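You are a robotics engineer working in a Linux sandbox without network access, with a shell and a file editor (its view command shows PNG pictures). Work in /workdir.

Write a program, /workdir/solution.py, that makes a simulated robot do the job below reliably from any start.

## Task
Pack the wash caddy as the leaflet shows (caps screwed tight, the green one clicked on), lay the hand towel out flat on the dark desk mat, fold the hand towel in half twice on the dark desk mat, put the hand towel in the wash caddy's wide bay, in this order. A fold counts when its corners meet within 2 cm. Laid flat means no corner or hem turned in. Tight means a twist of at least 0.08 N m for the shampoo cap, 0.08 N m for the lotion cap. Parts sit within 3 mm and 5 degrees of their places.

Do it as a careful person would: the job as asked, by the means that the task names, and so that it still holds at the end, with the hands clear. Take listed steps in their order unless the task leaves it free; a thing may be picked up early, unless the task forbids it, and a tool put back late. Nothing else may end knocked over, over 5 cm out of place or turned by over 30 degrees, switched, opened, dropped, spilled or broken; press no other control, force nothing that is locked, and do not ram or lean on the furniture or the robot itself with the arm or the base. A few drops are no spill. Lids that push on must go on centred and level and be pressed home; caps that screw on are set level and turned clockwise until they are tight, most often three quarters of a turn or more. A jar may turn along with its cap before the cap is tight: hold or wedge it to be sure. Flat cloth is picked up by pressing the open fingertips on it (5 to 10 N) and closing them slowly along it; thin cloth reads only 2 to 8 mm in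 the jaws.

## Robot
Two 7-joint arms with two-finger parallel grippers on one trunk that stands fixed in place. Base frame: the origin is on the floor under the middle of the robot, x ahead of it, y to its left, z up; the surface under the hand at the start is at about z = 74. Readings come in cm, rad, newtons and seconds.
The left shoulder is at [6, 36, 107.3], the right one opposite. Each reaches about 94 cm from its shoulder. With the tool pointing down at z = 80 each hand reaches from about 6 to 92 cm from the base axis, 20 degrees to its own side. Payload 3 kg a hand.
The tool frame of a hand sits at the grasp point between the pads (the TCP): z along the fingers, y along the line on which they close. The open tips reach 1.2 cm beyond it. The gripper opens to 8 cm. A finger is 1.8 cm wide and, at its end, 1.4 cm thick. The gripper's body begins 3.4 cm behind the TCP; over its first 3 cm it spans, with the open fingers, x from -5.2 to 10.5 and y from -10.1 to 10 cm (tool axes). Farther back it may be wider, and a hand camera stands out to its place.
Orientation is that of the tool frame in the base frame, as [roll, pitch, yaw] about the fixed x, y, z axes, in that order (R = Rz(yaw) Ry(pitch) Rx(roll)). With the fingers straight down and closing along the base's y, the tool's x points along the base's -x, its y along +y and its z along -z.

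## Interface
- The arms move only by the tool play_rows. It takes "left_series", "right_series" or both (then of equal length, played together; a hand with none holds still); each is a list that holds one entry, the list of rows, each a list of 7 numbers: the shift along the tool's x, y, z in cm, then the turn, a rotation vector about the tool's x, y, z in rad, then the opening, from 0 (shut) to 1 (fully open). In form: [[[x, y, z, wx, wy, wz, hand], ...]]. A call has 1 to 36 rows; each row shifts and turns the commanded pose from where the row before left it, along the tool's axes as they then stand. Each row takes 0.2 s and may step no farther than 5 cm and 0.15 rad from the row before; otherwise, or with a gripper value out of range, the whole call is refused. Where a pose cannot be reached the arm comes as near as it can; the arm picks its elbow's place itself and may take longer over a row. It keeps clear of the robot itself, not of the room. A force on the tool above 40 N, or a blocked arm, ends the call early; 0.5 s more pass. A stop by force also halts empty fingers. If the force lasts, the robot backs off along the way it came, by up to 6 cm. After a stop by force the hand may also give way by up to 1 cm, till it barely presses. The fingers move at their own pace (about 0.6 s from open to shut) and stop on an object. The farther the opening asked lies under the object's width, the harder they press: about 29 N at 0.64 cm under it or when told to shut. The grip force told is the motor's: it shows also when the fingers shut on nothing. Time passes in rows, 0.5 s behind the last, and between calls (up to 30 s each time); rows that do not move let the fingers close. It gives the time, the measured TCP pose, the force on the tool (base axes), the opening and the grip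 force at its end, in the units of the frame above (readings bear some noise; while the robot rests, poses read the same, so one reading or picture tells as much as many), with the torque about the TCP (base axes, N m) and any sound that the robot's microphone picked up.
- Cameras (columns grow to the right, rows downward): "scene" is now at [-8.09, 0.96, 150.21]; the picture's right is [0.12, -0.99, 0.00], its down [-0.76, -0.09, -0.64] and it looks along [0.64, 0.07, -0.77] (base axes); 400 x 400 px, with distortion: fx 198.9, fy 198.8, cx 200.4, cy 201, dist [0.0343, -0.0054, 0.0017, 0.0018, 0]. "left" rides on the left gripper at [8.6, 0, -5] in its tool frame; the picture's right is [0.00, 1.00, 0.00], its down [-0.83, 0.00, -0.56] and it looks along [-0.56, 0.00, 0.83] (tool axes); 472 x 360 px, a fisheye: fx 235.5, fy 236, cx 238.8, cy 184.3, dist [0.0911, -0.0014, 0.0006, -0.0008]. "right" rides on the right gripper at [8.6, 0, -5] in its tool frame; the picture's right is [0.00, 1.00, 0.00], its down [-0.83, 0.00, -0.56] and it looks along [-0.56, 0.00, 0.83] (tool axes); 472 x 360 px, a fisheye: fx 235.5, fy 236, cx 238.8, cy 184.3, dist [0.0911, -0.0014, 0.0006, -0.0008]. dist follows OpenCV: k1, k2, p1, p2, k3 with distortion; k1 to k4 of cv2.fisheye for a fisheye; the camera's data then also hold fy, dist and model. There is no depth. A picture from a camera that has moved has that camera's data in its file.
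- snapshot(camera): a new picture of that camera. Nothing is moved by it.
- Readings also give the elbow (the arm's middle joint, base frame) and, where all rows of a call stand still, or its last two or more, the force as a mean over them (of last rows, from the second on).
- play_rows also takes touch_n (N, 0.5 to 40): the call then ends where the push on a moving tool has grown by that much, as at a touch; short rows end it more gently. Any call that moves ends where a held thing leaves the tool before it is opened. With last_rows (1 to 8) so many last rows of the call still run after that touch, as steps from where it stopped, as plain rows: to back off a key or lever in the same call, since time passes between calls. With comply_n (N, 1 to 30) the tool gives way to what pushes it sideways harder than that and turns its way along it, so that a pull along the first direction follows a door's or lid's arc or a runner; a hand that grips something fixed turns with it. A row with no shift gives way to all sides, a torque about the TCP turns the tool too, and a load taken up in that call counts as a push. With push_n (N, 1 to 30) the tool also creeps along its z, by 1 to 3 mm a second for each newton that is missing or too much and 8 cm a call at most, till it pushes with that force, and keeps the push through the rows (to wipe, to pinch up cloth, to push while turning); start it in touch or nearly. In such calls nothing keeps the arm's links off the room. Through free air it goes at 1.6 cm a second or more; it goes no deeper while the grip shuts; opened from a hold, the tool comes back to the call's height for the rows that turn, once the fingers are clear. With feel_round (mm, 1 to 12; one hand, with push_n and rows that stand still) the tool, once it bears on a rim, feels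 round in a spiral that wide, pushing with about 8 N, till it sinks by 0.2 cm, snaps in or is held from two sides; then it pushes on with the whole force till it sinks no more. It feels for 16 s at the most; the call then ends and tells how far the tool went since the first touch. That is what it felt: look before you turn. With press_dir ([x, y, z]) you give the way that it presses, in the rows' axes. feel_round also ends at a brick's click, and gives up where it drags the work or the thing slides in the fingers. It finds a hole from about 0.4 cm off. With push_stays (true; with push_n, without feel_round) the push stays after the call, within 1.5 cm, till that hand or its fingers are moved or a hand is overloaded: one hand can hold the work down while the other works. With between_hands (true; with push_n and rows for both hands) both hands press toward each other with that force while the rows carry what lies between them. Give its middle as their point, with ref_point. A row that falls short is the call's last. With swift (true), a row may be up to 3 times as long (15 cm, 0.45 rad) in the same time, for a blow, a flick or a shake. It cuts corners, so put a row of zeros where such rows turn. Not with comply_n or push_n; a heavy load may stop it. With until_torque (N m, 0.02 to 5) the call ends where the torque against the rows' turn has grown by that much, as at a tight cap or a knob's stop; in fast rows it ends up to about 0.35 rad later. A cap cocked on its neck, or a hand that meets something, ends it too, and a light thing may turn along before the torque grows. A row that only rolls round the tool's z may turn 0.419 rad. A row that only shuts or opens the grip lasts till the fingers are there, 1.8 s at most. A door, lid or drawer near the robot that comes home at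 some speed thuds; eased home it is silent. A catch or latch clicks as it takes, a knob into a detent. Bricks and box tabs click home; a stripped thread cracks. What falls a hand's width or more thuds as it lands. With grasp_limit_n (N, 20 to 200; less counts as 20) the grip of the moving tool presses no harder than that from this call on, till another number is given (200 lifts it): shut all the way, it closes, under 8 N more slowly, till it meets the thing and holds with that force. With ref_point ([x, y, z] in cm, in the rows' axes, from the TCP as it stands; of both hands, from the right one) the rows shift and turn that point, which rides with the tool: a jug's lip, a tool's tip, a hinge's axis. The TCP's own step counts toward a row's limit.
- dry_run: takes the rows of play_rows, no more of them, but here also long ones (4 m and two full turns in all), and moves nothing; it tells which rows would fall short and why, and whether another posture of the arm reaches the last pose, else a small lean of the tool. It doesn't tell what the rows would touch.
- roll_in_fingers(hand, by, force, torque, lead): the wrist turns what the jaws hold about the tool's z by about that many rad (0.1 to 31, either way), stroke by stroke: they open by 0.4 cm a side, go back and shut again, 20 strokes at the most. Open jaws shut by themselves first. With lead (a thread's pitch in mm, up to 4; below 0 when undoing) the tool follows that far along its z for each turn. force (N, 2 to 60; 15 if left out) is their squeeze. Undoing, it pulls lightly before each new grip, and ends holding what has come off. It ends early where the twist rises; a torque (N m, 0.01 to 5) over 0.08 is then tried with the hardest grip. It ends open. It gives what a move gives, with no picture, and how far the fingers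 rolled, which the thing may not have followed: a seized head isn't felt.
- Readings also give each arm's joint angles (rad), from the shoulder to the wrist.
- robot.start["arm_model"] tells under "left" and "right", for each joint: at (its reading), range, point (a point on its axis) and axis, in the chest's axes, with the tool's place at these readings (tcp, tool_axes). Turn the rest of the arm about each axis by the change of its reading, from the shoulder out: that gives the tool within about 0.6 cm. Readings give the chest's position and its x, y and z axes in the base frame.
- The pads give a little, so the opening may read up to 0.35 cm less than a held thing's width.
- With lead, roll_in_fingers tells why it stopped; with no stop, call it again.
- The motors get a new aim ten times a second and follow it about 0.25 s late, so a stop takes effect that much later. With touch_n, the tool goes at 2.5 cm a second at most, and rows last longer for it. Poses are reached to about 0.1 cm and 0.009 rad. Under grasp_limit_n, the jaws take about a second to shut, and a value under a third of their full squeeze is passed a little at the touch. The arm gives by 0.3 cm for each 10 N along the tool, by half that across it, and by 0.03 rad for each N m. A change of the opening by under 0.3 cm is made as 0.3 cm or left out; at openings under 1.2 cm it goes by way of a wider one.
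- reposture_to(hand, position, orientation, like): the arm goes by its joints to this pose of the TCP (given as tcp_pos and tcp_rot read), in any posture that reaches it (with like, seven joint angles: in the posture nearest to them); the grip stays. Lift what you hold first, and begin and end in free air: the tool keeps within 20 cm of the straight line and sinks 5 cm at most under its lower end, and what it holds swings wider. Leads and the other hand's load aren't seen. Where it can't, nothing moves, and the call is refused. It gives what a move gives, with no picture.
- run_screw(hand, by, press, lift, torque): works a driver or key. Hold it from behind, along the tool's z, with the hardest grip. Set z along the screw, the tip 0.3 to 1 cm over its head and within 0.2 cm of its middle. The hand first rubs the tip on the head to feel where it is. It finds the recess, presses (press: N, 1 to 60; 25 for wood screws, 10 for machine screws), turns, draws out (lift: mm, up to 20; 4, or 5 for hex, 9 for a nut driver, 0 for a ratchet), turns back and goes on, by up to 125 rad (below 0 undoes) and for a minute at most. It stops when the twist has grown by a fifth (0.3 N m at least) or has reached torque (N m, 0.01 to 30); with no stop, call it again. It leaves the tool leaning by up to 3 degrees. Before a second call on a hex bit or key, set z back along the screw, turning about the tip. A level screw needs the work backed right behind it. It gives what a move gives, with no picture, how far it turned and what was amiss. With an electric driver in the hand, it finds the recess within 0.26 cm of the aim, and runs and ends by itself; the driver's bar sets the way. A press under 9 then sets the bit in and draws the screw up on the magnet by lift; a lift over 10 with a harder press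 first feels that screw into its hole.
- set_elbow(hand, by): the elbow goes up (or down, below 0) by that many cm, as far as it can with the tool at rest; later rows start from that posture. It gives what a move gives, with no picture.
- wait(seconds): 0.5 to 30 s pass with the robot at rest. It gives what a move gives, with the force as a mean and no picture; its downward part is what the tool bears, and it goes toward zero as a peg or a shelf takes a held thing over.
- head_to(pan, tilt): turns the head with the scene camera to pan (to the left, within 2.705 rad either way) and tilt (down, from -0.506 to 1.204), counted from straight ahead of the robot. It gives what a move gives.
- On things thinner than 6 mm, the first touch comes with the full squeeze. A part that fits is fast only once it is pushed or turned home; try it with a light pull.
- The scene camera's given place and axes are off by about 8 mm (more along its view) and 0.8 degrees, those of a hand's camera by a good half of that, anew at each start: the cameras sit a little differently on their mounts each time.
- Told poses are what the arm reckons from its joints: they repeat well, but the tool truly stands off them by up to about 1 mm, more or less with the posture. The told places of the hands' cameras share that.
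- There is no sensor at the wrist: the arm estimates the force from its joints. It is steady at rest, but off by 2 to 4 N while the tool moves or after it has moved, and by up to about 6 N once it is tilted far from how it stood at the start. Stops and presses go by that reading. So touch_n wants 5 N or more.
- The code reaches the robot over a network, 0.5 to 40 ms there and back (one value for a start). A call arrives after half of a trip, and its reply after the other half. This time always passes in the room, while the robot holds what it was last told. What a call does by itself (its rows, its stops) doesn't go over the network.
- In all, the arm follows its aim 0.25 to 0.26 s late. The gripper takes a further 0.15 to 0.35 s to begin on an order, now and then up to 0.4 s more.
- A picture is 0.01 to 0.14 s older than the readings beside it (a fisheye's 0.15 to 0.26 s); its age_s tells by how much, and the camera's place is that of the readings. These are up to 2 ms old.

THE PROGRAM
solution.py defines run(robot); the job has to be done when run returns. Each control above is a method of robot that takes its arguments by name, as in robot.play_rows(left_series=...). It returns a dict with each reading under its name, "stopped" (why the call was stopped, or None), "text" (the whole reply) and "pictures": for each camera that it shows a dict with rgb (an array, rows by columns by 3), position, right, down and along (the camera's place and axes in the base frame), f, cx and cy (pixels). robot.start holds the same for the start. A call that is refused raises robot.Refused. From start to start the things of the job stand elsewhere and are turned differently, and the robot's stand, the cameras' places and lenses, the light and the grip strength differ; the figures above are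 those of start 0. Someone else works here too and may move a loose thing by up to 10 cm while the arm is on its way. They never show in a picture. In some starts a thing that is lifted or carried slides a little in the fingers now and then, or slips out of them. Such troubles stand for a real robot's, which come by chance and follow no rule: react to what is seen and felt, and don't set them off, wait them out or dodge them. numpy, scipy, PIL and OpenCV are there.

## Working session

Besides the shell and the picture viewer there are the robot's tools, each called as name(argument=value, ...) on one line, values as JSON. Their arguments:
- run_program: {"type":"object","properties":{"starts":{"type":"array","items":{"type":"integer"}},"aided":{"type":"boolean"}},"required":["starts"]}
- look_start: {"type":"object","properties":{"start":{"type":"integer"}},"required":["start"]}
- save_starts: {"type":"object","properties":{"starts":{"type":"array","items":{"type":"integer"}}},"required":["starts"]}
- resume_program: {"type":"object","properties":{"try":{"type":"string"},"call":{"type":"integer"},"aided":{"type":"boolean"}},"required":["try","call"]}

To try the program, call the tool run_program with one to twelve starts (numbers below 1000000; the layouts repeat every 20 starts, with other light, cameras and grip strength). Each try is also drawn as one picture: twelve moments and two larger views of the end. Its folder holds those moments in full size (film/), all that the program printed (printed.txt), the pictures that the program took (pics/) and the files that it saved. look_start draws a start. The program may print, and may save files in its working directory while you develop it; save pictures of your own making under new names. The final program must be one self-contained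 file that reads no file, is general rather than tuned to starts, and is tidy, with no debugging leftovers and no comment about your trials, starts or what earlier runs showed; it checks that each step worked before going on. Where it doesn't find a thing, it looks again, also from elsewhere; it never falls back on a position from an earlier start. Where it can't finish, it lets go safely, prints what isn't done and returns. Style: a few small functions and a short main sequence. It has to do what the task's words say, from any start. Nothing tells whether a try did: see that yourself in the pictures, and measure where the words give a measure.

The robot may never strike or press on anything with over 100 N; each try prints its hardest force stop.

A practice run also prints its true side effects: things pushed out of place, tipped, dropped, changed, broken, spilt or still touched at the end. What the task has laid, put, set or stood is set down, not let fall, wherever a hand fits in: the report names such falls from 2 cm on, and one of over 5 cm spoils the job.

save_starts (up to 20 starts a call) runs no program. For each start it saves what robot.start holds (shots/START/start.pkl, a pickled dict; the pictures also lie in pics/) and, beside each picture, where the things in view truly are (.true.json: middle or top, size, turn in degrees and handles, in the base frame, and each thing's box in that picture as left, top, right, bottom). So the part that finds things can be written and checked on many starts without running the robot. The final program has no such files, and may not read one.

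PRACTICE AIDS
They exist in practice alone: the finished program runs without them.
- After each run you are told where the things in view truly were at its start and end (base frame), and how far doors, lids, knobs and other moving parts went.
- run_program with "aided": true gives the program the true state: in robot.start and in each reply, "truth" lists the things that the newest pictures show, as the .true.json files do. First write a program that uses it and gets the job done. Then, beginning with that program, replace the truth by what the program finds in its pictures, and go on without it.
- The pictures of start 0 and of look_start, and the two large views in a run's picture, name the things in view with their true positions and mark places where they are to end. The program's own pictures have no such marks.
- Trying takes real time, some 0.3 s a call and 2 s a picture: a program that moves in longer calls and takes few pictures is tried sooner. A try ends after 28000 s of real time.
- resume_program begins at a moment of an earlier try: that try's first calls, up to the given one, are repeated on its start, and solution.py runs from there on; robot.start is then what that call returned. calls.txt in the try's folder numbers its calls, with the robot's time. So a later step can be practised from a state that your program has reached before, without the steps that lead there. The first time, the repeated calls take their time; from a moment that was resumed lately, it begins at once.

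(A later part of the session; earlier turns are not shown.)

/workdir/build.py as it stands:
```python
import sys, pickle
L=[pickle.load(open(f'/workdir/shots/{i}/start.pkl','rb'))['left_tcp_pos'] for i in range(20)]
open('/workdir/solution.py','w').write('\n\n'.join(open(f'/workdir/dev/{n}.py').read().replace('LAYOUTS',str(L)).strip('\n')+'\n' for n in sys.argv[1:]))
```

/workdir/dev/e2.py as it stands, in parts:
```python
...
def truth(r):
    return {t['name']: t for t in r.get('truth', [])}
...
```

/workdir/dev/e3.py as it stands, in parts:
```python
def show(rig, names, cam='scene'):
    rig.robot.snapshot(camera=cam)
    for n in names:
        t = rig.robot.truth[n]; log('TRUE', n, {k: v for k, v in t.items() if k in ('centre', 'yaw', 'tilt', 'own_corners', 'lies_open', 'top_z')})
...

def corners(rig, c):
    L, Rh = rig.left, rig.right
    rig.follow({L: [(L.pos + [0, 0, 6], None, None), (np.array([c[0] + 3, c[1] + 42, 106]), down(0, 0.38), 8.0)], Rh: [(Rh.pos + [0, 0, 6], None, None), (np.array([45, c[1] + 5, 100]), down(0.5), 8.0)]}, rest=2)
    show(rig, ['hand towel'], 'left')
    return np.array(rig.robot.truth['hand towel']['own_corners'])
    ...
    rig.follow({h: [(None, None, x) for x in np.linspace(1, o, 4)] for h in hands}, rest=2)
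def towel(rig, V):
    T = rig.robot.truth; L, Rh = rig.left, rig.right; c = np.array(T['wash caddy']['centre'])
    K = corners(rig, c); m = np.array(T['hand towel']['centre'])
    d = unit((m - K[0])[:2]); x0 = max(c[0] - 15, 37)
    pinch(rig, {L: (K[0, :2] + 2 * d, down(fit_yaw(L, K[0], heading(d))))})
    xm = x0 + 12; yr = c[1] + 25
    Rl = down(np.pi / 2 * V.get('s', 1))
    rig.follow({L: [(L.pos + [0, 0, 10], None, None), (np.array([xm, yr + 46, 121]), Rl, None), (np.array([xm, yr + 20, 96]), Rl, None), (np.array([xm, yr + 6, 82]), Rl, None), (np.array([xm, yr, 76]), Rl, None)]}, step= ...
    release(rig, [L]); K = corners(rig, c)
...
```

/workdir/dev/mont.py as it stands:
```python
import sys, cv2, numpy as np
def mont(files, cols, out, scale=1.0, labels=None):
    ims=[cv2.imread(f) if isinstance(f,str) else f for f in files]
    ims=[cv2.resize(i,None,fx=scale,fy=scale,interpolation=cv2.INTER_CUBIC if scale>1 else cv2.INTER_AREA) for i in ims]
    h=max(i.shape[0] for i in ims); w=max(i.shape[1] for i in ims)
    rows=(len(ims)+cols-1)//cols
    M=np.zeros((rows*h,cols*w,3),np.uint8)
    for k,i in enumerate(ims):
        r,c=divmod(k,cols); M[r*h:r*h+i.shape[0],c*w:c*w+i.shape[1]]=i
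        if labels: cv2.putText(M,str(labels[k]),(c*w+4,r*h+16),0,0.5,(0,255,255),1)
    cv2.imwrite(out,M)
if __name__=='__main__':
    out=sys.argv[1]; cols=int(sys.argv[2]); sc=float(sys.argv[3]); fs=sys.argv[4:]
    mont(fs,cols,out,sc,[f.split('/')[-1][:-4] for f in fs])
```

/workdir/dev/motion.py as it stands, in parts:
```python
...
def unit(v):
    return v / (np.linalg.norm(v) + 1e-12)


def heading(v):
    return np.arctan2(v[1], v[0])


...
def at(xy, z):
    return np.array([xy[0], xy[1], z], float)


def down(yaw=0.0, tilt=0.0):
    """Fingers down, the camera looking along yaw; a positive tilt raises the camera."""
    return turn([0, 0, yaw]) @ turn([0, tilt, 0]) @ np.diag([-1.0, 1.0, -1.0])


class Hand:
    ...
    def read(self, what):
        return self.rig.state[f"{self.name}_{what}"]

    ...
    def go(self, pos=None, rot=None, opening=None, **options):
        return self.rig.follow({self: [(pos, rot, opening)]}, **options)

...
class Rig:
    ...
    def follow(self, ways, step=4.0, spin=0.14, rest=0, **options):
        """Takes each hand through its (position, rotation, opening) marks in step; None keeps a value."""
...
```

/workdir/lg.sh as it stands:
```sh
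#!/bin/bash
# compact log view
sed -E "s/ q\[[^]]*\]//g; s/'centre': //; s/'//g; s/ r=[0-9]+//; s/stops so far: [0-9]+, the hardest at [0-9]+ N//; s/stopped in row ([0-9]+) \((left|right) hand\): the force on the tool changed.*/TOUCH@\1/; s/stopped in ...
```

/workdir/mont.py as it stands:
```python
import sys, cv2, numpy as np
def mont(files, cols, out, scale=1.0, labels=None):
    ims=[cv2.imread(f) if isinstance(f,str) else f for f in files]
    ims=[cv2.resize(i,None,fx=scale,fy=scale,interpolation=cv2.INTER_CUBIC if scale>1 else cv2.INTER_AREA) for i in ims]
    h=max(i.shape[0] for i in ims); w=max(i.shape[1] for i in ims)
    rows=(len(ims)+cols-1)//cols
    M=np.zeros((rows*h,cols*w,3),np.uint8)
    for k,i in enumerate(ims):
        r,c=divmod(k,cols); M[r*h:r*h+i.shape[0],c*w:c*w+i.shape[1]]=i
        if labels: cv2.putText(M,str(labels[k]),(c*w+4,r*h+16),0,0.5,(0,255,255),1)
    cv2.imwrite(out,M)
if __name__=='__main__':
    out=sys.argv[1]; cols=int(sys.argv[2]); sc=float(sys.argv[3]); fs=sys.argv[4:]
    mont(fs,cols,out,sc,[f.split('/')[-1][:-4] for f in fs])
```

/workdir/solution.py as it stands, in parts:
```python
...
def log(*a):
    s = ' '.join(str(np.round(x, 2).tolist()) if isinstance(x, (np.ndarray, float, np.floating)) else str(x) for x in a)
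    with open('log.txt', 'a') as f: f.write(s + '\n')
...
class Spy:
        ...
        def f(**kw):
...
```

```bash
cd /workdir; ./lg.sh runs/004_start8/log.txt | grep -v snap | cut -c1-250 | head -52
```

```text
 #1 t=2.5 l:p[56.51,25.02,106.03] F[0.0,0.6,0.9] g7.99 r:p[44.99,-12.0,99.98] F[0.4,-1.3,0.1] g7.99
TRUE hand towel {[54.9,21.5,76.6],top_z: 80.7,[[47.3,31.1,74.3],[59.6,28.6,74.3],[69.5,17.6,74.6],[53.3,28.6,76.8]],lies_open: 0.23}
 #3 t=5.0 l:p[48.54,29.61,77.56] F[-0.8,1.1,2.4] g4.0
 #4 t=6.9 {touch_n: 5} l:p[48.6,29.53,75.57] F[-1.3,0.0,2.7] g4.0 TOUCH@7
 #5 t=16.2 {push_n: 7,press_dir: [0.0,0.0,1.0]} l:p[48.62,29.54,75.5] F[-2.0,-0.2,7.0] g0.68
 #6 t=23.9 l:p[50.53,14.08,81.82] F[0.1,0.2,1.7] g0.65
 #7 t=25.0 l:p[50.53,8.1,75.82] F[0.2,2.0,2.4] g0.65
 #8 t=31.9 l:p[50.51,8.11,75.82] F[0.7,1.4,1.4] g4.03
 #9 t=35.6 l:p[56.51,25.01,106.0] F[-0.4,-0.8,2.4] g7.99 r:p[45.01,-11.97,100.03] F[0.1,-1.3,0.4] g7.99
TRUE hand towel {[50.6,29.4,75.0],top_z: 77.6,[[46.4,6.0,74.3],[44.5,24.8,74.5],[59.5,49.7,74.3],[50.9,27.9,74.3]],lies_open: 0.44}
 #11 t=38.8 l:p[59.24,48.05,77.61] F[0.1,1.1,0.7] g4.0 r:p[47.03,7.59,77.42] F[-0.3,-1.2,1.2] g4.0
 #12 t=40.5 {touch_n: 5} r:p[47.02,7.71,75.59] F[0.6,-0.4,2.5] g4.0 TOUCH@6
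 #13 t=42.2 {touch_n: 5} l:p[59.19,48.09,75.94] F[0.5,-0.2,2.9] g4.0 TOUCH@6
 #14 t=48.8 {push_n: 7,press_dir: [0.0,0.0,1.0]} r:p[47.09,7.75,75.51] F[-0.5,-0.8,7.0] g0.43
 #15 t=58.0 {push_n: 7,press_dir: [0.0,0.0,1.0]} l:p[59.1,48.07,75.8] F[-1.1,-1.3,7.3] g0.47
 #16 t=60.8 l:p[39.61,45.0,101.84] F[-0.2,0.3,0.6] g0.4 r:p[39.45,9.18,101.74] F[-0.1,-0.5,0.6] g0.43
 #18 t=63.9 {touch_n: 6} l:p[39.62,50.96,101.93] F[0.4,-2.5,0.6] g0.4 r:p[39.6,3.09,101.98] F[-0.2,2.5,-0.3] g0.43
TAUT 47.87
TRUE hand towel {[39.5,29.0,96.2],top_z: 102.7,[[39.0,1.3,101.6],[37.9,22.8,85.2],[42.0,55.0,97.3],[40.4,35.3,79.7]],lies_open: 0.15}
 #20 t=67.4 l:p[62.55,50.3,76.09] F[-0.7,-1.1,1.5] g0.4 r:p[62.55,3.78,76.04] F[-0.5,0.1,1.1] g0.43
 #21 t=69.7 l:p[62.54,50.32,76.08] F[-0.5,-0.2,1.3] g4.0 r:p[62.55,3.75,76.07] F[-0.3,-1.5,0.7] g4.03
 #22 t=73.0 l:p[56.36,25.11,106.1] F[-0.6,-0.1,2.8] g7.99 r:p[45.03,-12.06,100.03] F[-0.1,-0.4,-0.2] g7.99
TRUE hand towel {[57.8,29.6,74.6],top_z: 76.3,[[65.9,4.7,74.9],[45.8,22.8,74.3],[59.9,54.9,74.3],[41.0,35.5,74.3]],lies_open: 0.62}
 #24 t=75.9 l:p[43.28,35.27,77.33] F[-0.3,-0.8,2.4] g4.0 r:p[66.28,6.71,77.53] F[0.9,-1.5,0.4] g4.0
 #25 t=77.4 {touch_n: 5} r:p[66.24,6.68,76.3] F[1.3,-0.8,0.7] g4.0 TOUCH@5
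 #26 t=79.0 {touch_n: 5} l:p[43.19,35.32,75.62] F[0.8,0.3,4.1] g4.0 TOUCH@6
 #27 t=88.2 {push_n: 7,press_dir: [0.0,0.0,1.0]} r:p[66.36,6.75,76.01] F[1.7,-0.8,7.0] g0.36
 #28 t=94.9 {push_n: 7,press_dir: [0.0,0.0,1.0]} l:p[43.24,35.27,75.55] F[1.2,0.6,6.9] g0.43
back True -0.68
 #29 t=96.2 l:p[43.19,35.24,87.38] F[0.0,-0.1,-0.2] g0.43 r:p[66.17,6.79,87.59] F[0.8,-0.1,0.2] g0.29
 #30 t=98.7 l:p[65.59,44.28,102.97] F[-0.4,0.0,0.5] g0.4 r:p[65.51,9.63,103.06] F[0.3,-1.0,-0.7] g0.25
TRUE hand towel {[66.5,31.5,92.3],top_z: 103.1,[[63.2,9.6,102.9],[60.0,32.4,93.8],[62.7,50.6,80.7],[64.2,44.4,101.9]],lies_open: 0.22}
 #32 t=100.5 {touch_n: 6} l:p[65.51,46.14,102.84] F[0.6,-3.8,-0.3] g0.4 r:p[65.43,7.91,102.98] F[0.4,3.4,0.4] g0.22 TOUCH@6
TAUT 38.23
TRUE hand towel {[66.7,31.9,94.4],top_z: 103.0,[[63.1,7.9,103.0],[60.2,32.7,99.2],[67.0,51.2,79.5],[64.1,46.3,101.8]],lies_open: 0.22}
 #34 t=104.4 l:p[39.5,45.74,76.04] F[-0.4,-2.0,0.9] g0.4 r:p[39.54,8.13,76.09] F[1.4,0.3,1.5] g0.22
TRUE hand towel {[47.8,31.2,74.6],top_z: 76.5,[[37.2,8.1,76.1],[34.4,32.9,74.3],[65.1,49.1,74.3],[38.1,45.9,75.0]],lies_open: 0.65}
 #37 t=116.2 l:p[39.51,45.75,76.05] F[-0.3,-1.0,0.9] g4.03 r:p[39.55,8.12,76.08] F[1.6,-0.8,1.2] g4.03
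 #38 t=119.3 l:p[56.43,24.93,106.04] F[-0.9,0.0,0.9] g7.99 r:p[44.99,-11.98,100.11] F[0.5,-0.4,0.1] g7.99
TRUE hand towel {[47.8,31.2,74.6],top_z: 76.5,[[37.8,7.0,74.7],[34.4,32.9,74.3],[65.1,49.1,74.3],[38.0,48.0,74.3]],lies_open: 0.66}
 #40 t=123.1 l:p[61.89,44.84,89.52] F[-1.2,-1.3,0.7] g4.0 r:p[39.32,37.5,88.97] F[-0.7,-0.6,0.3] g4.0 right hand out of reach,approached as far as the arm can: row 14 (row 14: the arm is stretched; short by 1.8 cm and 0.035 rad)
 #41 t=124.0 {touch_n: 5} r:p[39.15,37.62,88.67] F[-0.3,0.6,-0.1] g4.0 right hand out of reach,approached as far as the arm can: row 2 (row 2: the arm is stretched; short by 0.7 cm and 0.0 rad)
 #42 t=124.9 {touch_n: 5} r:p[38.91,37.69,88.23] F[1.0,-0.7,0.4] g4.0 right hand out of reach,approached as far as the arm can: row 2 (row 2: the arm is stretched; short by 0.6 cm and 0.0 rad)
 #43 t=133.5 {touch_n: 5} l:p[62.98,48.65,75.62] F[-0.6,0.5,4.8] g4.0 TOUCH@32
 #44 t=136.7 {push_n: 7,press_dir: [0.0,0.0,1.0]} r:p[38.89,37.64,84.79] F[-0.8,-1.1,1.0] g0.0
 #45 t=151.6 {push_n: 7,press_dir: [0.0,0.0,1.0]} l:p[63.03,48.5,75.57] F[-1.4,0.1,6.8] g0.36
 #46 t=152.9 l:p[63.0,48.55,75.63] F[-0.7,0.2,3.5] g0.36 r:p[38.92,37.7,84.73] F[0.3,-1.7,-0.3] g0.0 right hand out of reach,approached as far as the arm can: row 1 (row 1: the arm is stretched; short by 1.8 cm and 0.035 rad)
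TRUE hand towel {[48.4,32.0,74.6],top_z: 76.5,[[38.5,7.5,74.8],[35.0,33.6,74.3],[64.2,47.6,74.7],[39.0,48.9,74.3]],lies_open: 0.65}
 #49 t=164.8 l:p[63.0,48.63,75.61] F[-0.1,2.1,3.9] g4.03 r:p[38.91,37.7,84.76] F[0.1,-1.6,-0.2] g4.0
 #50 t=169.0 l:p[56.45,25.02,105.95] F[-0.9,0.1,1.8] g7.99 r:p[44.89,-11.97,99.96] F[0.1,-1.7,1.0] g7.99
TRUE hand towel {[48.4,32.0,74.6],top_z: 76.4,[[38.5,7.5,74.8],[35.0,33.6,74.3],[65.5,49.4,74.7],[39.0,48.9,74.3]],lies_open: 0.65}
 #52 t=171.6 l:p[52.73,36.68,77.55] F[-1.0,-0.6,2.1] g6.01
```

```bash
cd /workdir
for s in 4 10 11 12 17 18; do echo == $s; ./lg.sh runs/004_start$s/log.txt | grep -E "TRUE|TAUT|back|OVERL|reach" | sed -E 's/TRUE hand towel \{\[[^]]*\],top_z://' | cut -c1-150 | sed -n 2,12p; done; python3 -c "
from mont import *
import glob
ims=[];lab=[]
for s in (8,4,10,11,12,17,18):
    fs=sorted(glob.glob(f'runs/004_start{s}/pics/*left.png'))
    for i in (2,3,5): 
        ims.append(cv2.rotate(cv2.imread(fs[i]),cv2.ROTATE_180)[60:,60:430]); lab.append(f'{s} {fs[i][-12:-9]}')
mont(ims,6,'v/a.png',0.85,lab)
"
```

```text
== 4
 77.6,[[47.5,5.7,74.5],[48.9,20.5,74.3],[47.2,54.2,74.9],[48.7,32.3,74.3]],lies_open: 0.59}
TAUT 47.96
 103.3,[[37.8,1.2,100.9],[37.4,16.3,83.0],[38.1,52.5,102.2],[38.0,35.5,81.4]],lies_open: 0.2}
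 77.5,[[60.8,1.8,74.9],[41.0,16.7,74.3],[61.4,51.6,76.2],[41.4,35.8,74.3]],lies_open: 0.59}
back True 0.53
 104.4,[[62.2,5.1,80.1],[61.6,9.9,100.3],[61.2,44.1,104.4],[63.9,45.3,77.3]],lies_open: 0.2}
TAUT 35.36
 104.3,[[65.1,4.8,79.6],[61.6,8.8,100.4],[61.3,45.2,104.3],[63.8,45.4,77.2]],lies_open: 0.16}
 77.2,[[63.1,5.5,74.3],[35.8,8.0,74.3],[35.3,44.7,77.2],[61.1,47.2,74.5]],lies_open: 0.94}
 76.8,[[63.2,5.5,74.3],[35.8,5.7,74.3],[35.5,45.2,76.8],[61.0,47.1,74.5]],lies_open: 0.96}
 78.3,[[40.8,7.8,77.1],[35.3,4.9,74.4],[33.8,45.3,74.8],[41.2,44.8,76.5]],lies_open: 0.45}
== 10
 77.6,[[49.9,5.4,74.4],[48.3,22.9,74.3],[51.5,53.9,74.9],[46.1,32.2,74.3]],lies_open: 0.48}
TAUT 47.89
 102.8,[[39.5,1.1,101.5],[40.9,17.3,80.9],[39.7,53.0,101.8],[40.9,35.2,80.9]],lies_open: 0.2}
 75.9,[[63.6,1.9,74.7],[41.3,17.4,74.3],[62.8,52.1,75.4],[42.1,35.5,74.3]],lies_open: 0.61}
back True 0.55
 103.0,[[64.6,4.4,80.1],[64.0,9.2,101.7],[63.6,45.0,103.0],[65.2,45.3,75.7]],lies_open: 0.17}
TAUT 36.94
 103.1,[[66.3,4.5,79.9],[63.9,8.5,101.9],[63.6,45.7,102.9],[66.9,45.1,75.8]],lies_open: 0.19}
 76.6,[[65.4,5.8,74.3],[38.2,8.7,74.7],[37.7,45.2,75.7],[60.9,46.6,75.0]],lies_open: 0.9}
 76.7,[[65.4,5.8,74.3],[37.9,6.7,74.3],[37.8,47.3,74.6],[60.9,46.6,75.0]],lies_open: 0.92}
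 #40 t=125.8 l:p[59.56,45.06,86.15] F[-0.8,1.4,-0.9] g4.0 r:p[63.31,6.85,86.19] F[1.7,-0.6,0.3] g4.0 right hand out of reach,approached as far as the 
== 11
 77.7,[[55.5,2.5,77.7],[60.0,24.9,74.8],[46.9,42.6,74.3],[55.5,39.0,74.3]],lies_open: 0.45}
TAUT 47.93
 102.6,[[45.8,27.8,74.3],[56.6,43.2,74.8],[37.9,52.8,100.6],[44.4,53.2,99.9]],lies_open: 0.32}
 78.3,[[45.7,27.8,74.3],[57.6,42.7,74.3],[62.1,51.8,75.6],[61.2,53.1,74.3]],lies_open: 0.34}
back True 0.55
 102.0,[[47.3,27.5,74.3],[60.5,40.1,74.4],[63.6,39.6,101.3],[71.4,36.5,79.8]],lies_open: 0.25}
TAUT 27.38
 102.0,[[47.3,27.5,74.3],[60.5,40.2,74.4],[63.6,40.8,101.3],[72.8,41.8,80.1]],lies_open: 0.25}
 77.7,[[46.8,27.8,74.3],[56.7,40.7,74.3],[37.5,40.5,74.4],[58.8,48.5,74.3]],lies_open: 0.29}
 78.0,[[46.9,27.8,74.3],[56.7,40.7,74.3],[36.5,41.6,74.3],[57.9,49.0,74.5]],lies_open: 0.3}
 #39 t=106.6 l:p[55.31,40.09,92.71] F[1.0,-0.1,-0.3] g2.48 r:p[51.58,22.69,90.85] F[0.9,1.2,1.5] g2.52 right hand out of reach,approached as far as th
== 12
 76.8,[[49.1,6.0,74.4],[37.4,29.1,74.3],[54.7,54.7,74.3],[54.8,33.0,74.3]],lies_open: 0.5}
 #12 t=34.9 {touch_n: 5} r:p[49.25,7.77,75.18] F[-0.4,-0.2,1.4] g4.0 OVERLOAD@6
 #14 t=38.5 {push_n: 7,press_dir: [0.0,0.0,1.0]} r:p[49.34,7.77,75.17] F[-0.7,0.7,2.1] g3.48 OVERLOAD@4
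TAUT 47.98
 101.8,[[48.8,22.8,74.8],[29.3,40.9,76.3],[38.1,53.0,101.8],[40.2,51.6,77.2]],lies_open: 0.27}
 77.6,[[48.5,22.6,74.8],[35.5,35.5,77.0],[63.5,49.8,75.7],[41.8,51.5,74.3]],lies_open: 0.37}
back True 1.1
 103.2,[[69.2,21.2,90.7],[62.6,16.7,102.8],[58.3,35.7,74.5],[45.2,13.0,74.3]],lies_open: 0.31}
TAUT 42.05
 102.9,[[73.3,11.5,91.4],[60.3,0.5,96.7],[62.4,30.6,74.4],[45.4,11.4,74.3]],lies_open: 0.32}
 78.7,[[49.7,14.3,78.7],[38.1,1.6,74.7],[63.9,28.1,74.4],[43.6,13.2,74.3]],lies_open: 0.41}
== 17
 76.6,[[53.9,-1.3,75.4],[58.9,24.7,75.0],[53.4,43.0,74.3],[57.7,38.4,74.5]],lies_open: 0.46}
TAUT 48.09
 76.6,[[54.3,-1.3,75.0],[59.0,24.7,75.0],[54.2,42.9,74.3],[58.1,38.1,74.4]],lies_open: 0.46}
 76.6,[[54.3,-1.3,75.0],[59.0,24.7,75.0],[54.2,42.9,74.3],[58.1,38.1,74.4]],lies_open: 0.46}
 #24 t=82.7 l:p[56.45,36.73,77.55] F[0.8,1.1,0.7] g3.99 r:p[52.8,0.42,77.66] F[1.1,-0.5,1.0] g3.99 OVERLOAD@13
back False 0.1
 102.3,[[37.1,7.8,100.9],[34.7,8.0,76.1],[53.7,24.5,74.3],[52.8,17.4,74.3]],lies_open: 0.26}
TAUT 42.0
 102.1,[[37.1,3.9,100.8],[35.1,4.7,75.8],[52.9,24.5,74.3],[52.7,17.4,74.3]],lies_open: 0.27}
 78.9,[[63.0,4.6,74.3],[42.7,2.5,74.3],[52.9,26.4,74.3],[54.4,19.6,74.3]],lies_open: 0.38}
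 78.9,[[62.9,4.9,74.3],[42.7,2.6,74.3],[52.9,26.4,74.3],[54.4,19.6,74.3]],lies_open: 0.38}
== 18
 76.8,[[47.2,0.0,74.3],[47.0,17.9,74.3],[54.1,47.5,74.8],[44.0,26.8,74.3]],lies_open: 0.5}
TAUT 47.93
 101.8,[[39.1,-3.9,101.4],[38.1,12.2,80.0],[39.8,47.7,101.4],[38.1,31.7,81.5]],lies_open: 0.18}
 75.9,[[63.8,-2.7,75.5],[41.3,12.2,74.3],[62.1,47.5,75.3],[42.0,31.5,74.3]],lies_open: 0.61}
back True -0.57
 103.0,[[64.3,3.1,103.0],[68.8,-0.5,78.5],[59.8,35.4,75.8],[51.1,10.6,74.3]],lies_open: 0.31}
TAUT 42.04
 103.2,[[64.3,-0.3,103.2],[67.6,-4.7,78.9],[61.8,32.6,75.8],[51.4,8.6,74.3]],lies_open: 0.31}
 79.1,[[38.4,0.3,76.1],[60.9,-5.0,79.1],[62.3,32.7,75.6],[50.2,9.3,74.3]],lies_open: 0.44}
 78.8,[[37.5,1.1,75.5],[61.4,-5.2,78.8],[62.3,32.7,75.6],[50.3,9.3,74.3]],lies_open: 0.44}
 #45 t=123.2 l:p[53.81,15.75,82.67] F[1.1,2.8,-2.0] g0.0 r:p[45.09,-1.98,82.42] F[0.6,-6.3,3.1] g0.0 OVERLOAD@15
```

View /workdir/v/a.png

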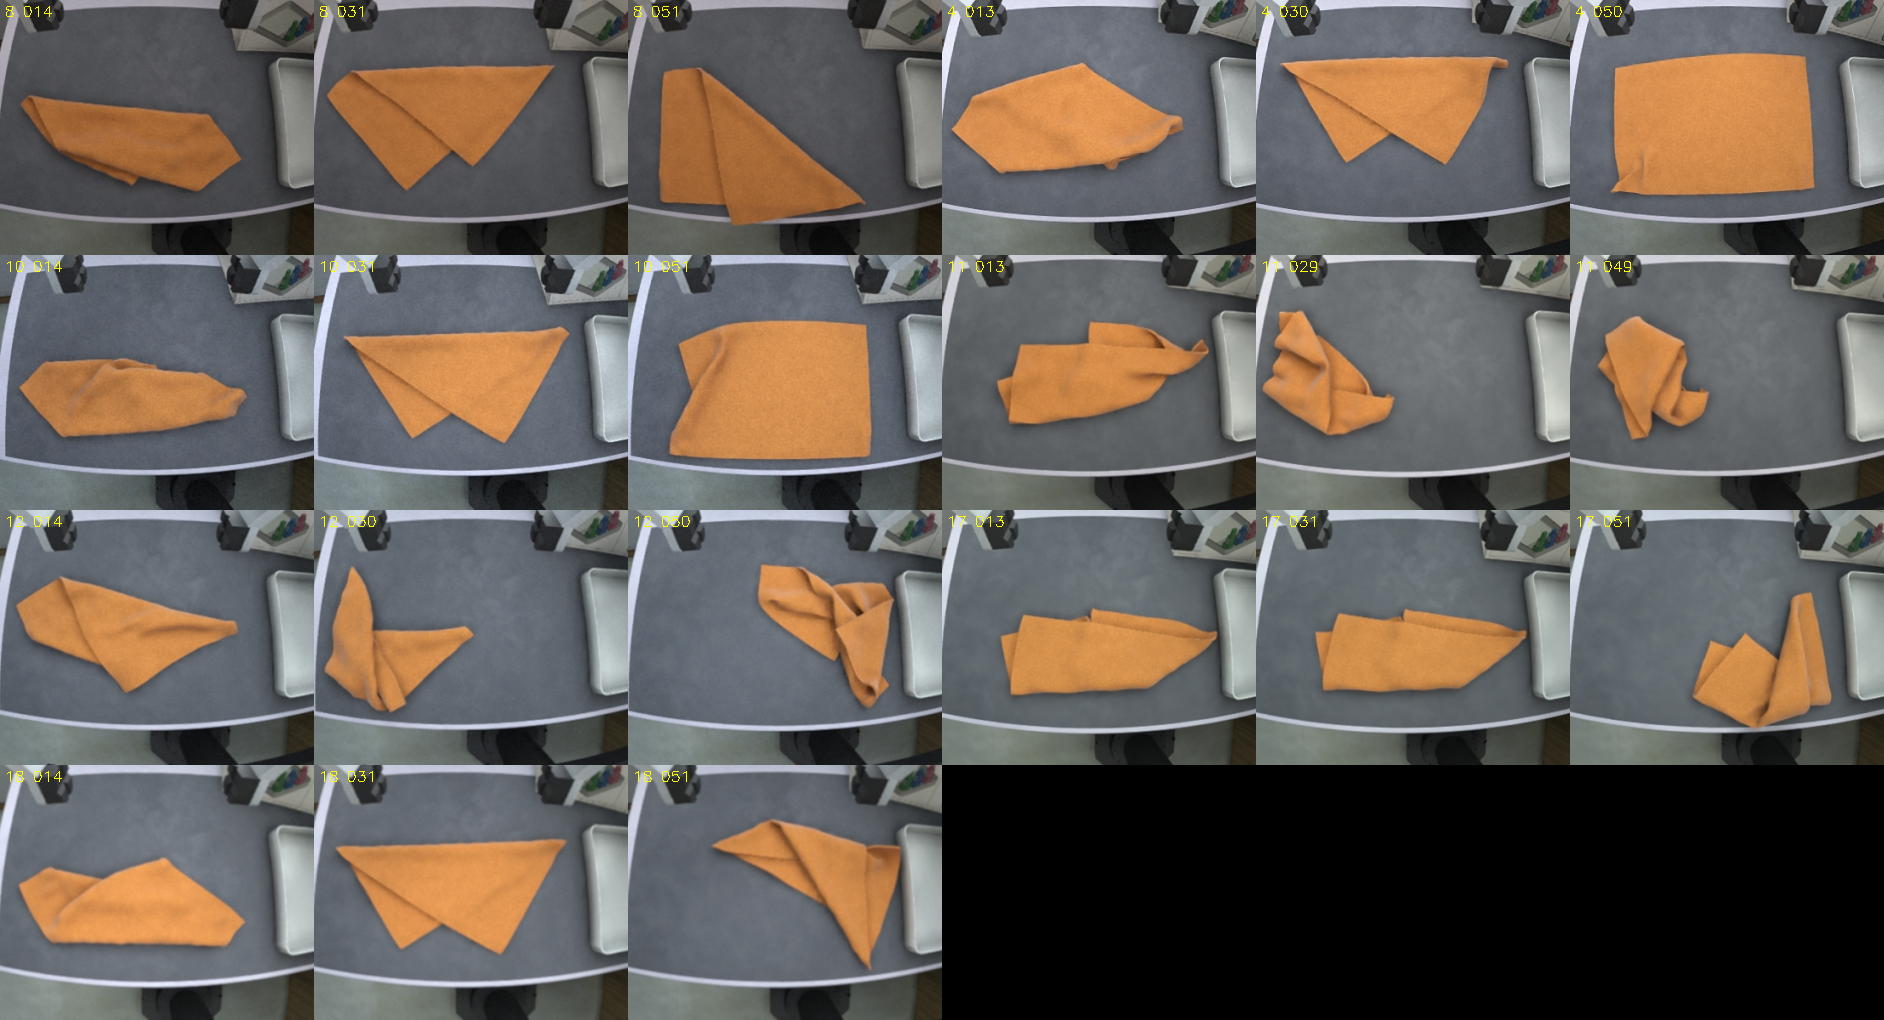

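```bash
cd /workdir
./lg.sh runs/004_start4/log.txt | sed -n '/#37/,$p' | cut -c1-200 | head -24; ls runs/004_start4/pics | grep png | tail -12 | tr '\n' ' '; python3 -c "
from mont import *
import glob
fs=sorted(glob.glob('runs/004_start4/pics/*t.png'))
k=[i for i,f in enumerate(fs) if '050_' in f][0]
fs=fs[k-2:k]+fs[k+1:k+4]
mont([cv2.rotate(cv2.imread(f),cv2.ROTATE_180) for f in fs],5,'v/a.png',0.8,[f[-13:] for f in fs])
"
```

```text
 #37 t=109.3 l:p[38.01,44.16,76.01] F[1.6,-0.2,2.9] g4.03 r:p[38.04,9.52,76.02] F[1.2,0.7,1.2] g3.98
 #38 t=112.5 l:p[51.5,24.9,105.9] F[-1.3,-0.4,1.4] g8.0 r:p[44.93,-12.04,100.0] F[1.5,2.0,1.5] g7.98
 #39 snap left
TRUE hand towel {[49.1,26.1,74.3],top_z: 76.8,[[63.2,5.5,74.3],[35.8,5.7,74.3],[35.5,45.2,76.8],[61.0,47.1,74.5]],lies_open: 0.96}
 #40 t=115.3 l:p[58.56,44.51,77.35] F[0.0,0.0,-1.5] g4.0 r:p[60.56,8.02,77.48] F[-0.2,1.5,0.6] g3.98
 #41 t=116.9 {touch_n: 5} r:p[60.68,7.92,75.88] F[1.9,1.3,1.7] g3.98 TOUCH@5
 #42 t=118.4 {touch_n: 5} l:p[58.55,44.54,75.9] F[-1.2,0.5,1.4] g4.0 TOUCH@5
 #43 t=126.6 {push_n: 7,press_dir: [-0.48,0.0,0.88]} r:p[60.74,8.07,75.83] F[1.2,5.0,6.7] g0.64
 #44 t=134.9 {push_n: 7,press_dir: [-0.48,0.0,0.88]} l:p[58.58,44.3,75.84] F[-1.3,-5.8,7.4] g0.69
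 #45 t=139.9 l:p[38.02,42.95,76.77] F[3.6,-1.4,4.8] g0.57 r:p[38.18,8.13,76.56] F[0.7,1.9,4.1] g0.6
 #46 snap left
TRUE hand towel {[41.5,25.4,74.9],top_z: 78.3,[[40.8,7.8,77.1],[35.3,4.9,74.4],[33.8,45.3,74.8],[41.2,44.8,76.5]],lies_open: 0.45}
 #47 snap right
 #48 t=141.9 l:p[37.99,42.96,76.68] F[1.4,-1.6,2.1] g4.03 r:p[38.15,8.06,76.43] F[-1.5,1.0,0.1] g3.98
 #49 t=145.8 l:p[51.57,24.97,106.09] F[0.0,0.9,1.0] g8.0 r:p[45.02,-12.03,99.97] F[1.4,1.4,-0.3] g7.98
 #50 snap left
TRUE hand towel {[41.7,25.3,74.9],top_z: 76.5,[[42.9,5.0,75.5],[35.3,4.8,74.3],[33.9,45.5,74.6],[41.8,45.4,76.3]],lies_open: 0.46}
 #51 t=149.3 l:p[42.77,43.65,77.5] F[0.9,-0.7,1.3] g6.0
 #52 t=150.7 {touch_n: 5} l:p[42.83,43.61,76.45] F[-0.9,-0.8,4.2] g6.0 TOUCH@5
 #53 t=154.7 {push_n: 7,press_dir: [0.34,0.0,0.94]} l:p[42.84,43.64,76.42] F[-1.7,-1.8,7.2] g0.94
 #54 snap left
TRUE hand towel {[41.8,25.6,74.9],top_z: 77.4,[[43.2,5.4,75.5],[35.5,5.1,74.3],[36.9,46.2,75.2],[42.5,45.2,76.7]],lies_open: 0.44}
 #55 t=160.4 l:p[44.01,8.29,79.5] F[0.2,0.6,4.8] g0.92 left hand out of reach,approached as far as the arm can: row 26 (row 26: the arm would meet the other arm; short by 0.5 cm and 0.0 rad)
 #56 snap left
041_scene.png 043_scene.png 045_left.png 046_right.png 050_left.png 060_left.png 061_right.png 065_left.png 070_left.png 072_left.png 076_left.png 078_left.png 
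```

View /workdir/v/a.png

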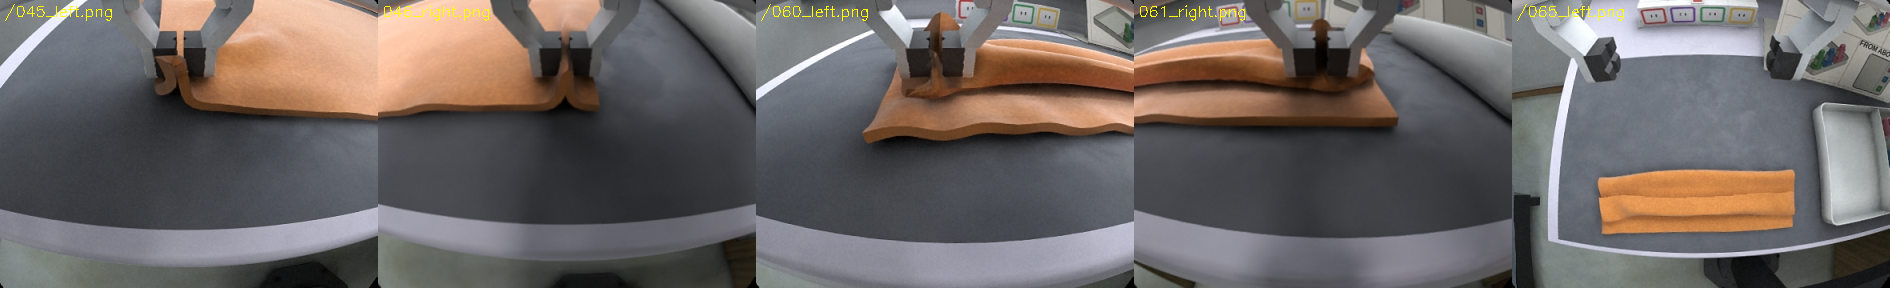

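```bash
cd /workdir
python3 - <<'E'
s=open('/workdir/dev/e3.py').read()
a=s.index('def kit'); b=s.index('def corners'); c=s.index('def towel')
open('/workdir/dev/ex.py','w').write(s[:a]+s[b:c].replace("np.array([45, c[1] + 5, 100])","np.array([45, c[1] - 8, 100])"))
E
cat > dev/e4.py <<'E'
def run(robot):
    rig = Rig(Spy(robot)); L, Rh = rig.left, rig.right; c = np.array([48.5, -17, 76.3])
    K = corners(rig, c)
    for o, a, slide, n in [(2.4, 1.2, 0, 8), (2.4, 1.2, 1, 8), (4, 2, 1, 8), (4, 2, 0, 8), (3, 0.7, 1, 8), (4, 3, 1, 8), (3, 1.5, 1, 3), (3, 1.5, -1, 8)]:
        e = unit((K[3] - K[0])[:2]); nn = np.array([-e[1], e[0]])
        p = K[0, :2] + 1.2 * e + (a - o / 2) * nn; R = down(heading(e)); h = Rh
        log('VAR', o, a, slide, n)
        rig.follow({h: [(at(p, 86), R, o), (at(p, 76.8), R, o)]}); h.go(at(p, 74), R, step=0.5, touch_n=5)
        h.go(rest=1, push_n=7); rig.robot.snapshot(camera='right')
        p0 = h.pos
        rig.follow({h: [(p0 + at(nn, 0) * slide * (o - x) / 2, None, x) for x in list(np.linspace(o, 0, n + 1)[1:]) + [0, 0]]}, push_n=7)
        p1 = h.pos; h.go(p1 + [0, 0, 2.5], rest=2); show(rig, ['hand towel'], 'right')
        h.go(p1 + [0, 0, 0.6]); h.go(opening=4, rest=3); h.go(p1 + [0, 0, 6], rest=2); show(rig, ['hand towel'], 'right')
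        K = np.array(rig.robot.truth['hand towel']['own_corners'])
E
python3 build.py motion dbg ex e4
```

```text
(no output)
```

resume_program(try="004_start4", call=39, aided=true)

```text
start 4: the program ran to its end; ended at 215 s after 90 calls; force stops 1, the hardest at 40 N; side effects: none; picture: runs/005_start4/film.png
truly, at the start (base frame, cm): shampoo bottle middle [40.0, -37.8, 79.4], turned -90.0 degrees; lotion bottle middle [57.0, -37.8, 79.4], turned -90.0 degrees; mist bottle middle [48.5, -37.8, 80.2], turned -90.0 degrees; shampoo cap middle [48.5, -44.5, 75.4], turned -90.0 degrees; lotion cap middle [40.0, -44.5, 75.4], turned -90.0 degrees; mist cap middle [57.0, -44.5, 76.2], turned -90.0 degrees; hand towel middle [49.9, 21.5, 76.6], its own corners [[42.3, 31.1, 74.3], [54.6, 28.6, 74.3], [64.5, 17.6, 74.6], [48.3, 28.6, 76.8]], 23% lying open; dark desk mat top [53.5, -1.0, 74.0], turned -90.0 degrees; wash caddy's wide bay top [48.5, -12.4, 74.6], turned -90.0 degrees; wash caddy middle [48.5, -17.0, 76.3], turned -90.0 degrees; bottle tray middle [48.5, -41.0, 74.6], turned -90.0 degrees; socket bar switch middle [88.9, 24.8, 82.1], turned to -6.0 degrees (shut -6.0, open 6.0); wash caddy leaflet middle [78.2, -13.7, 87.3], turned -99.0 degrees
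truly, at the end (base frame, cm): shampoo bottle middle [40.0, -37.8, 79.4], turned -90.0 degrees; lotion bottle middle [57.0, -37.8, 79.4], turned -90.0 degrees; mist bottle middle [48.5, -37.8, 80.2], turned -90.0 degrees; shampoo cap middle [48.5, -44.5, 75.4], turned -90.0 degrees; lotion cap middle [40.0, -44.5, 75.4], turned -90.0 degrees; mist cap middle [57.0, -44.5, 76.2], turned -90.0 degrees; hand towel middle [51.0, 25.4, 74.3], its own corners [[68.5, 7.1, 74.4], [41.4, 3.1, 74.3], [33.7, 44.0, 74.5], [61.3, 47.0, 74.5]], 99% lying open; dark desk mat top [53.5, -1.0, 74.0], turned -90.0 degrees; wash caddy's wide bay top [48.5, -12.4, 74.6], turned -90.0 degrees; wash caddy leaflet middle [79.5, -13.9, 87.3], turned -102.0 degrees; socket bar switch middle [88.9, 24.8, 82.1], turned to -6.0 degrees (shut -6.0, open 6.0); wash caddy middle [48.5, -17.0, 76.3], turned -90.0 degrees
truly, parts that move: socket bar switch turns from -6 (shut) to 6 (open) degrees: -6 at the start, -6 to -6 on the way, -6 at the end
```

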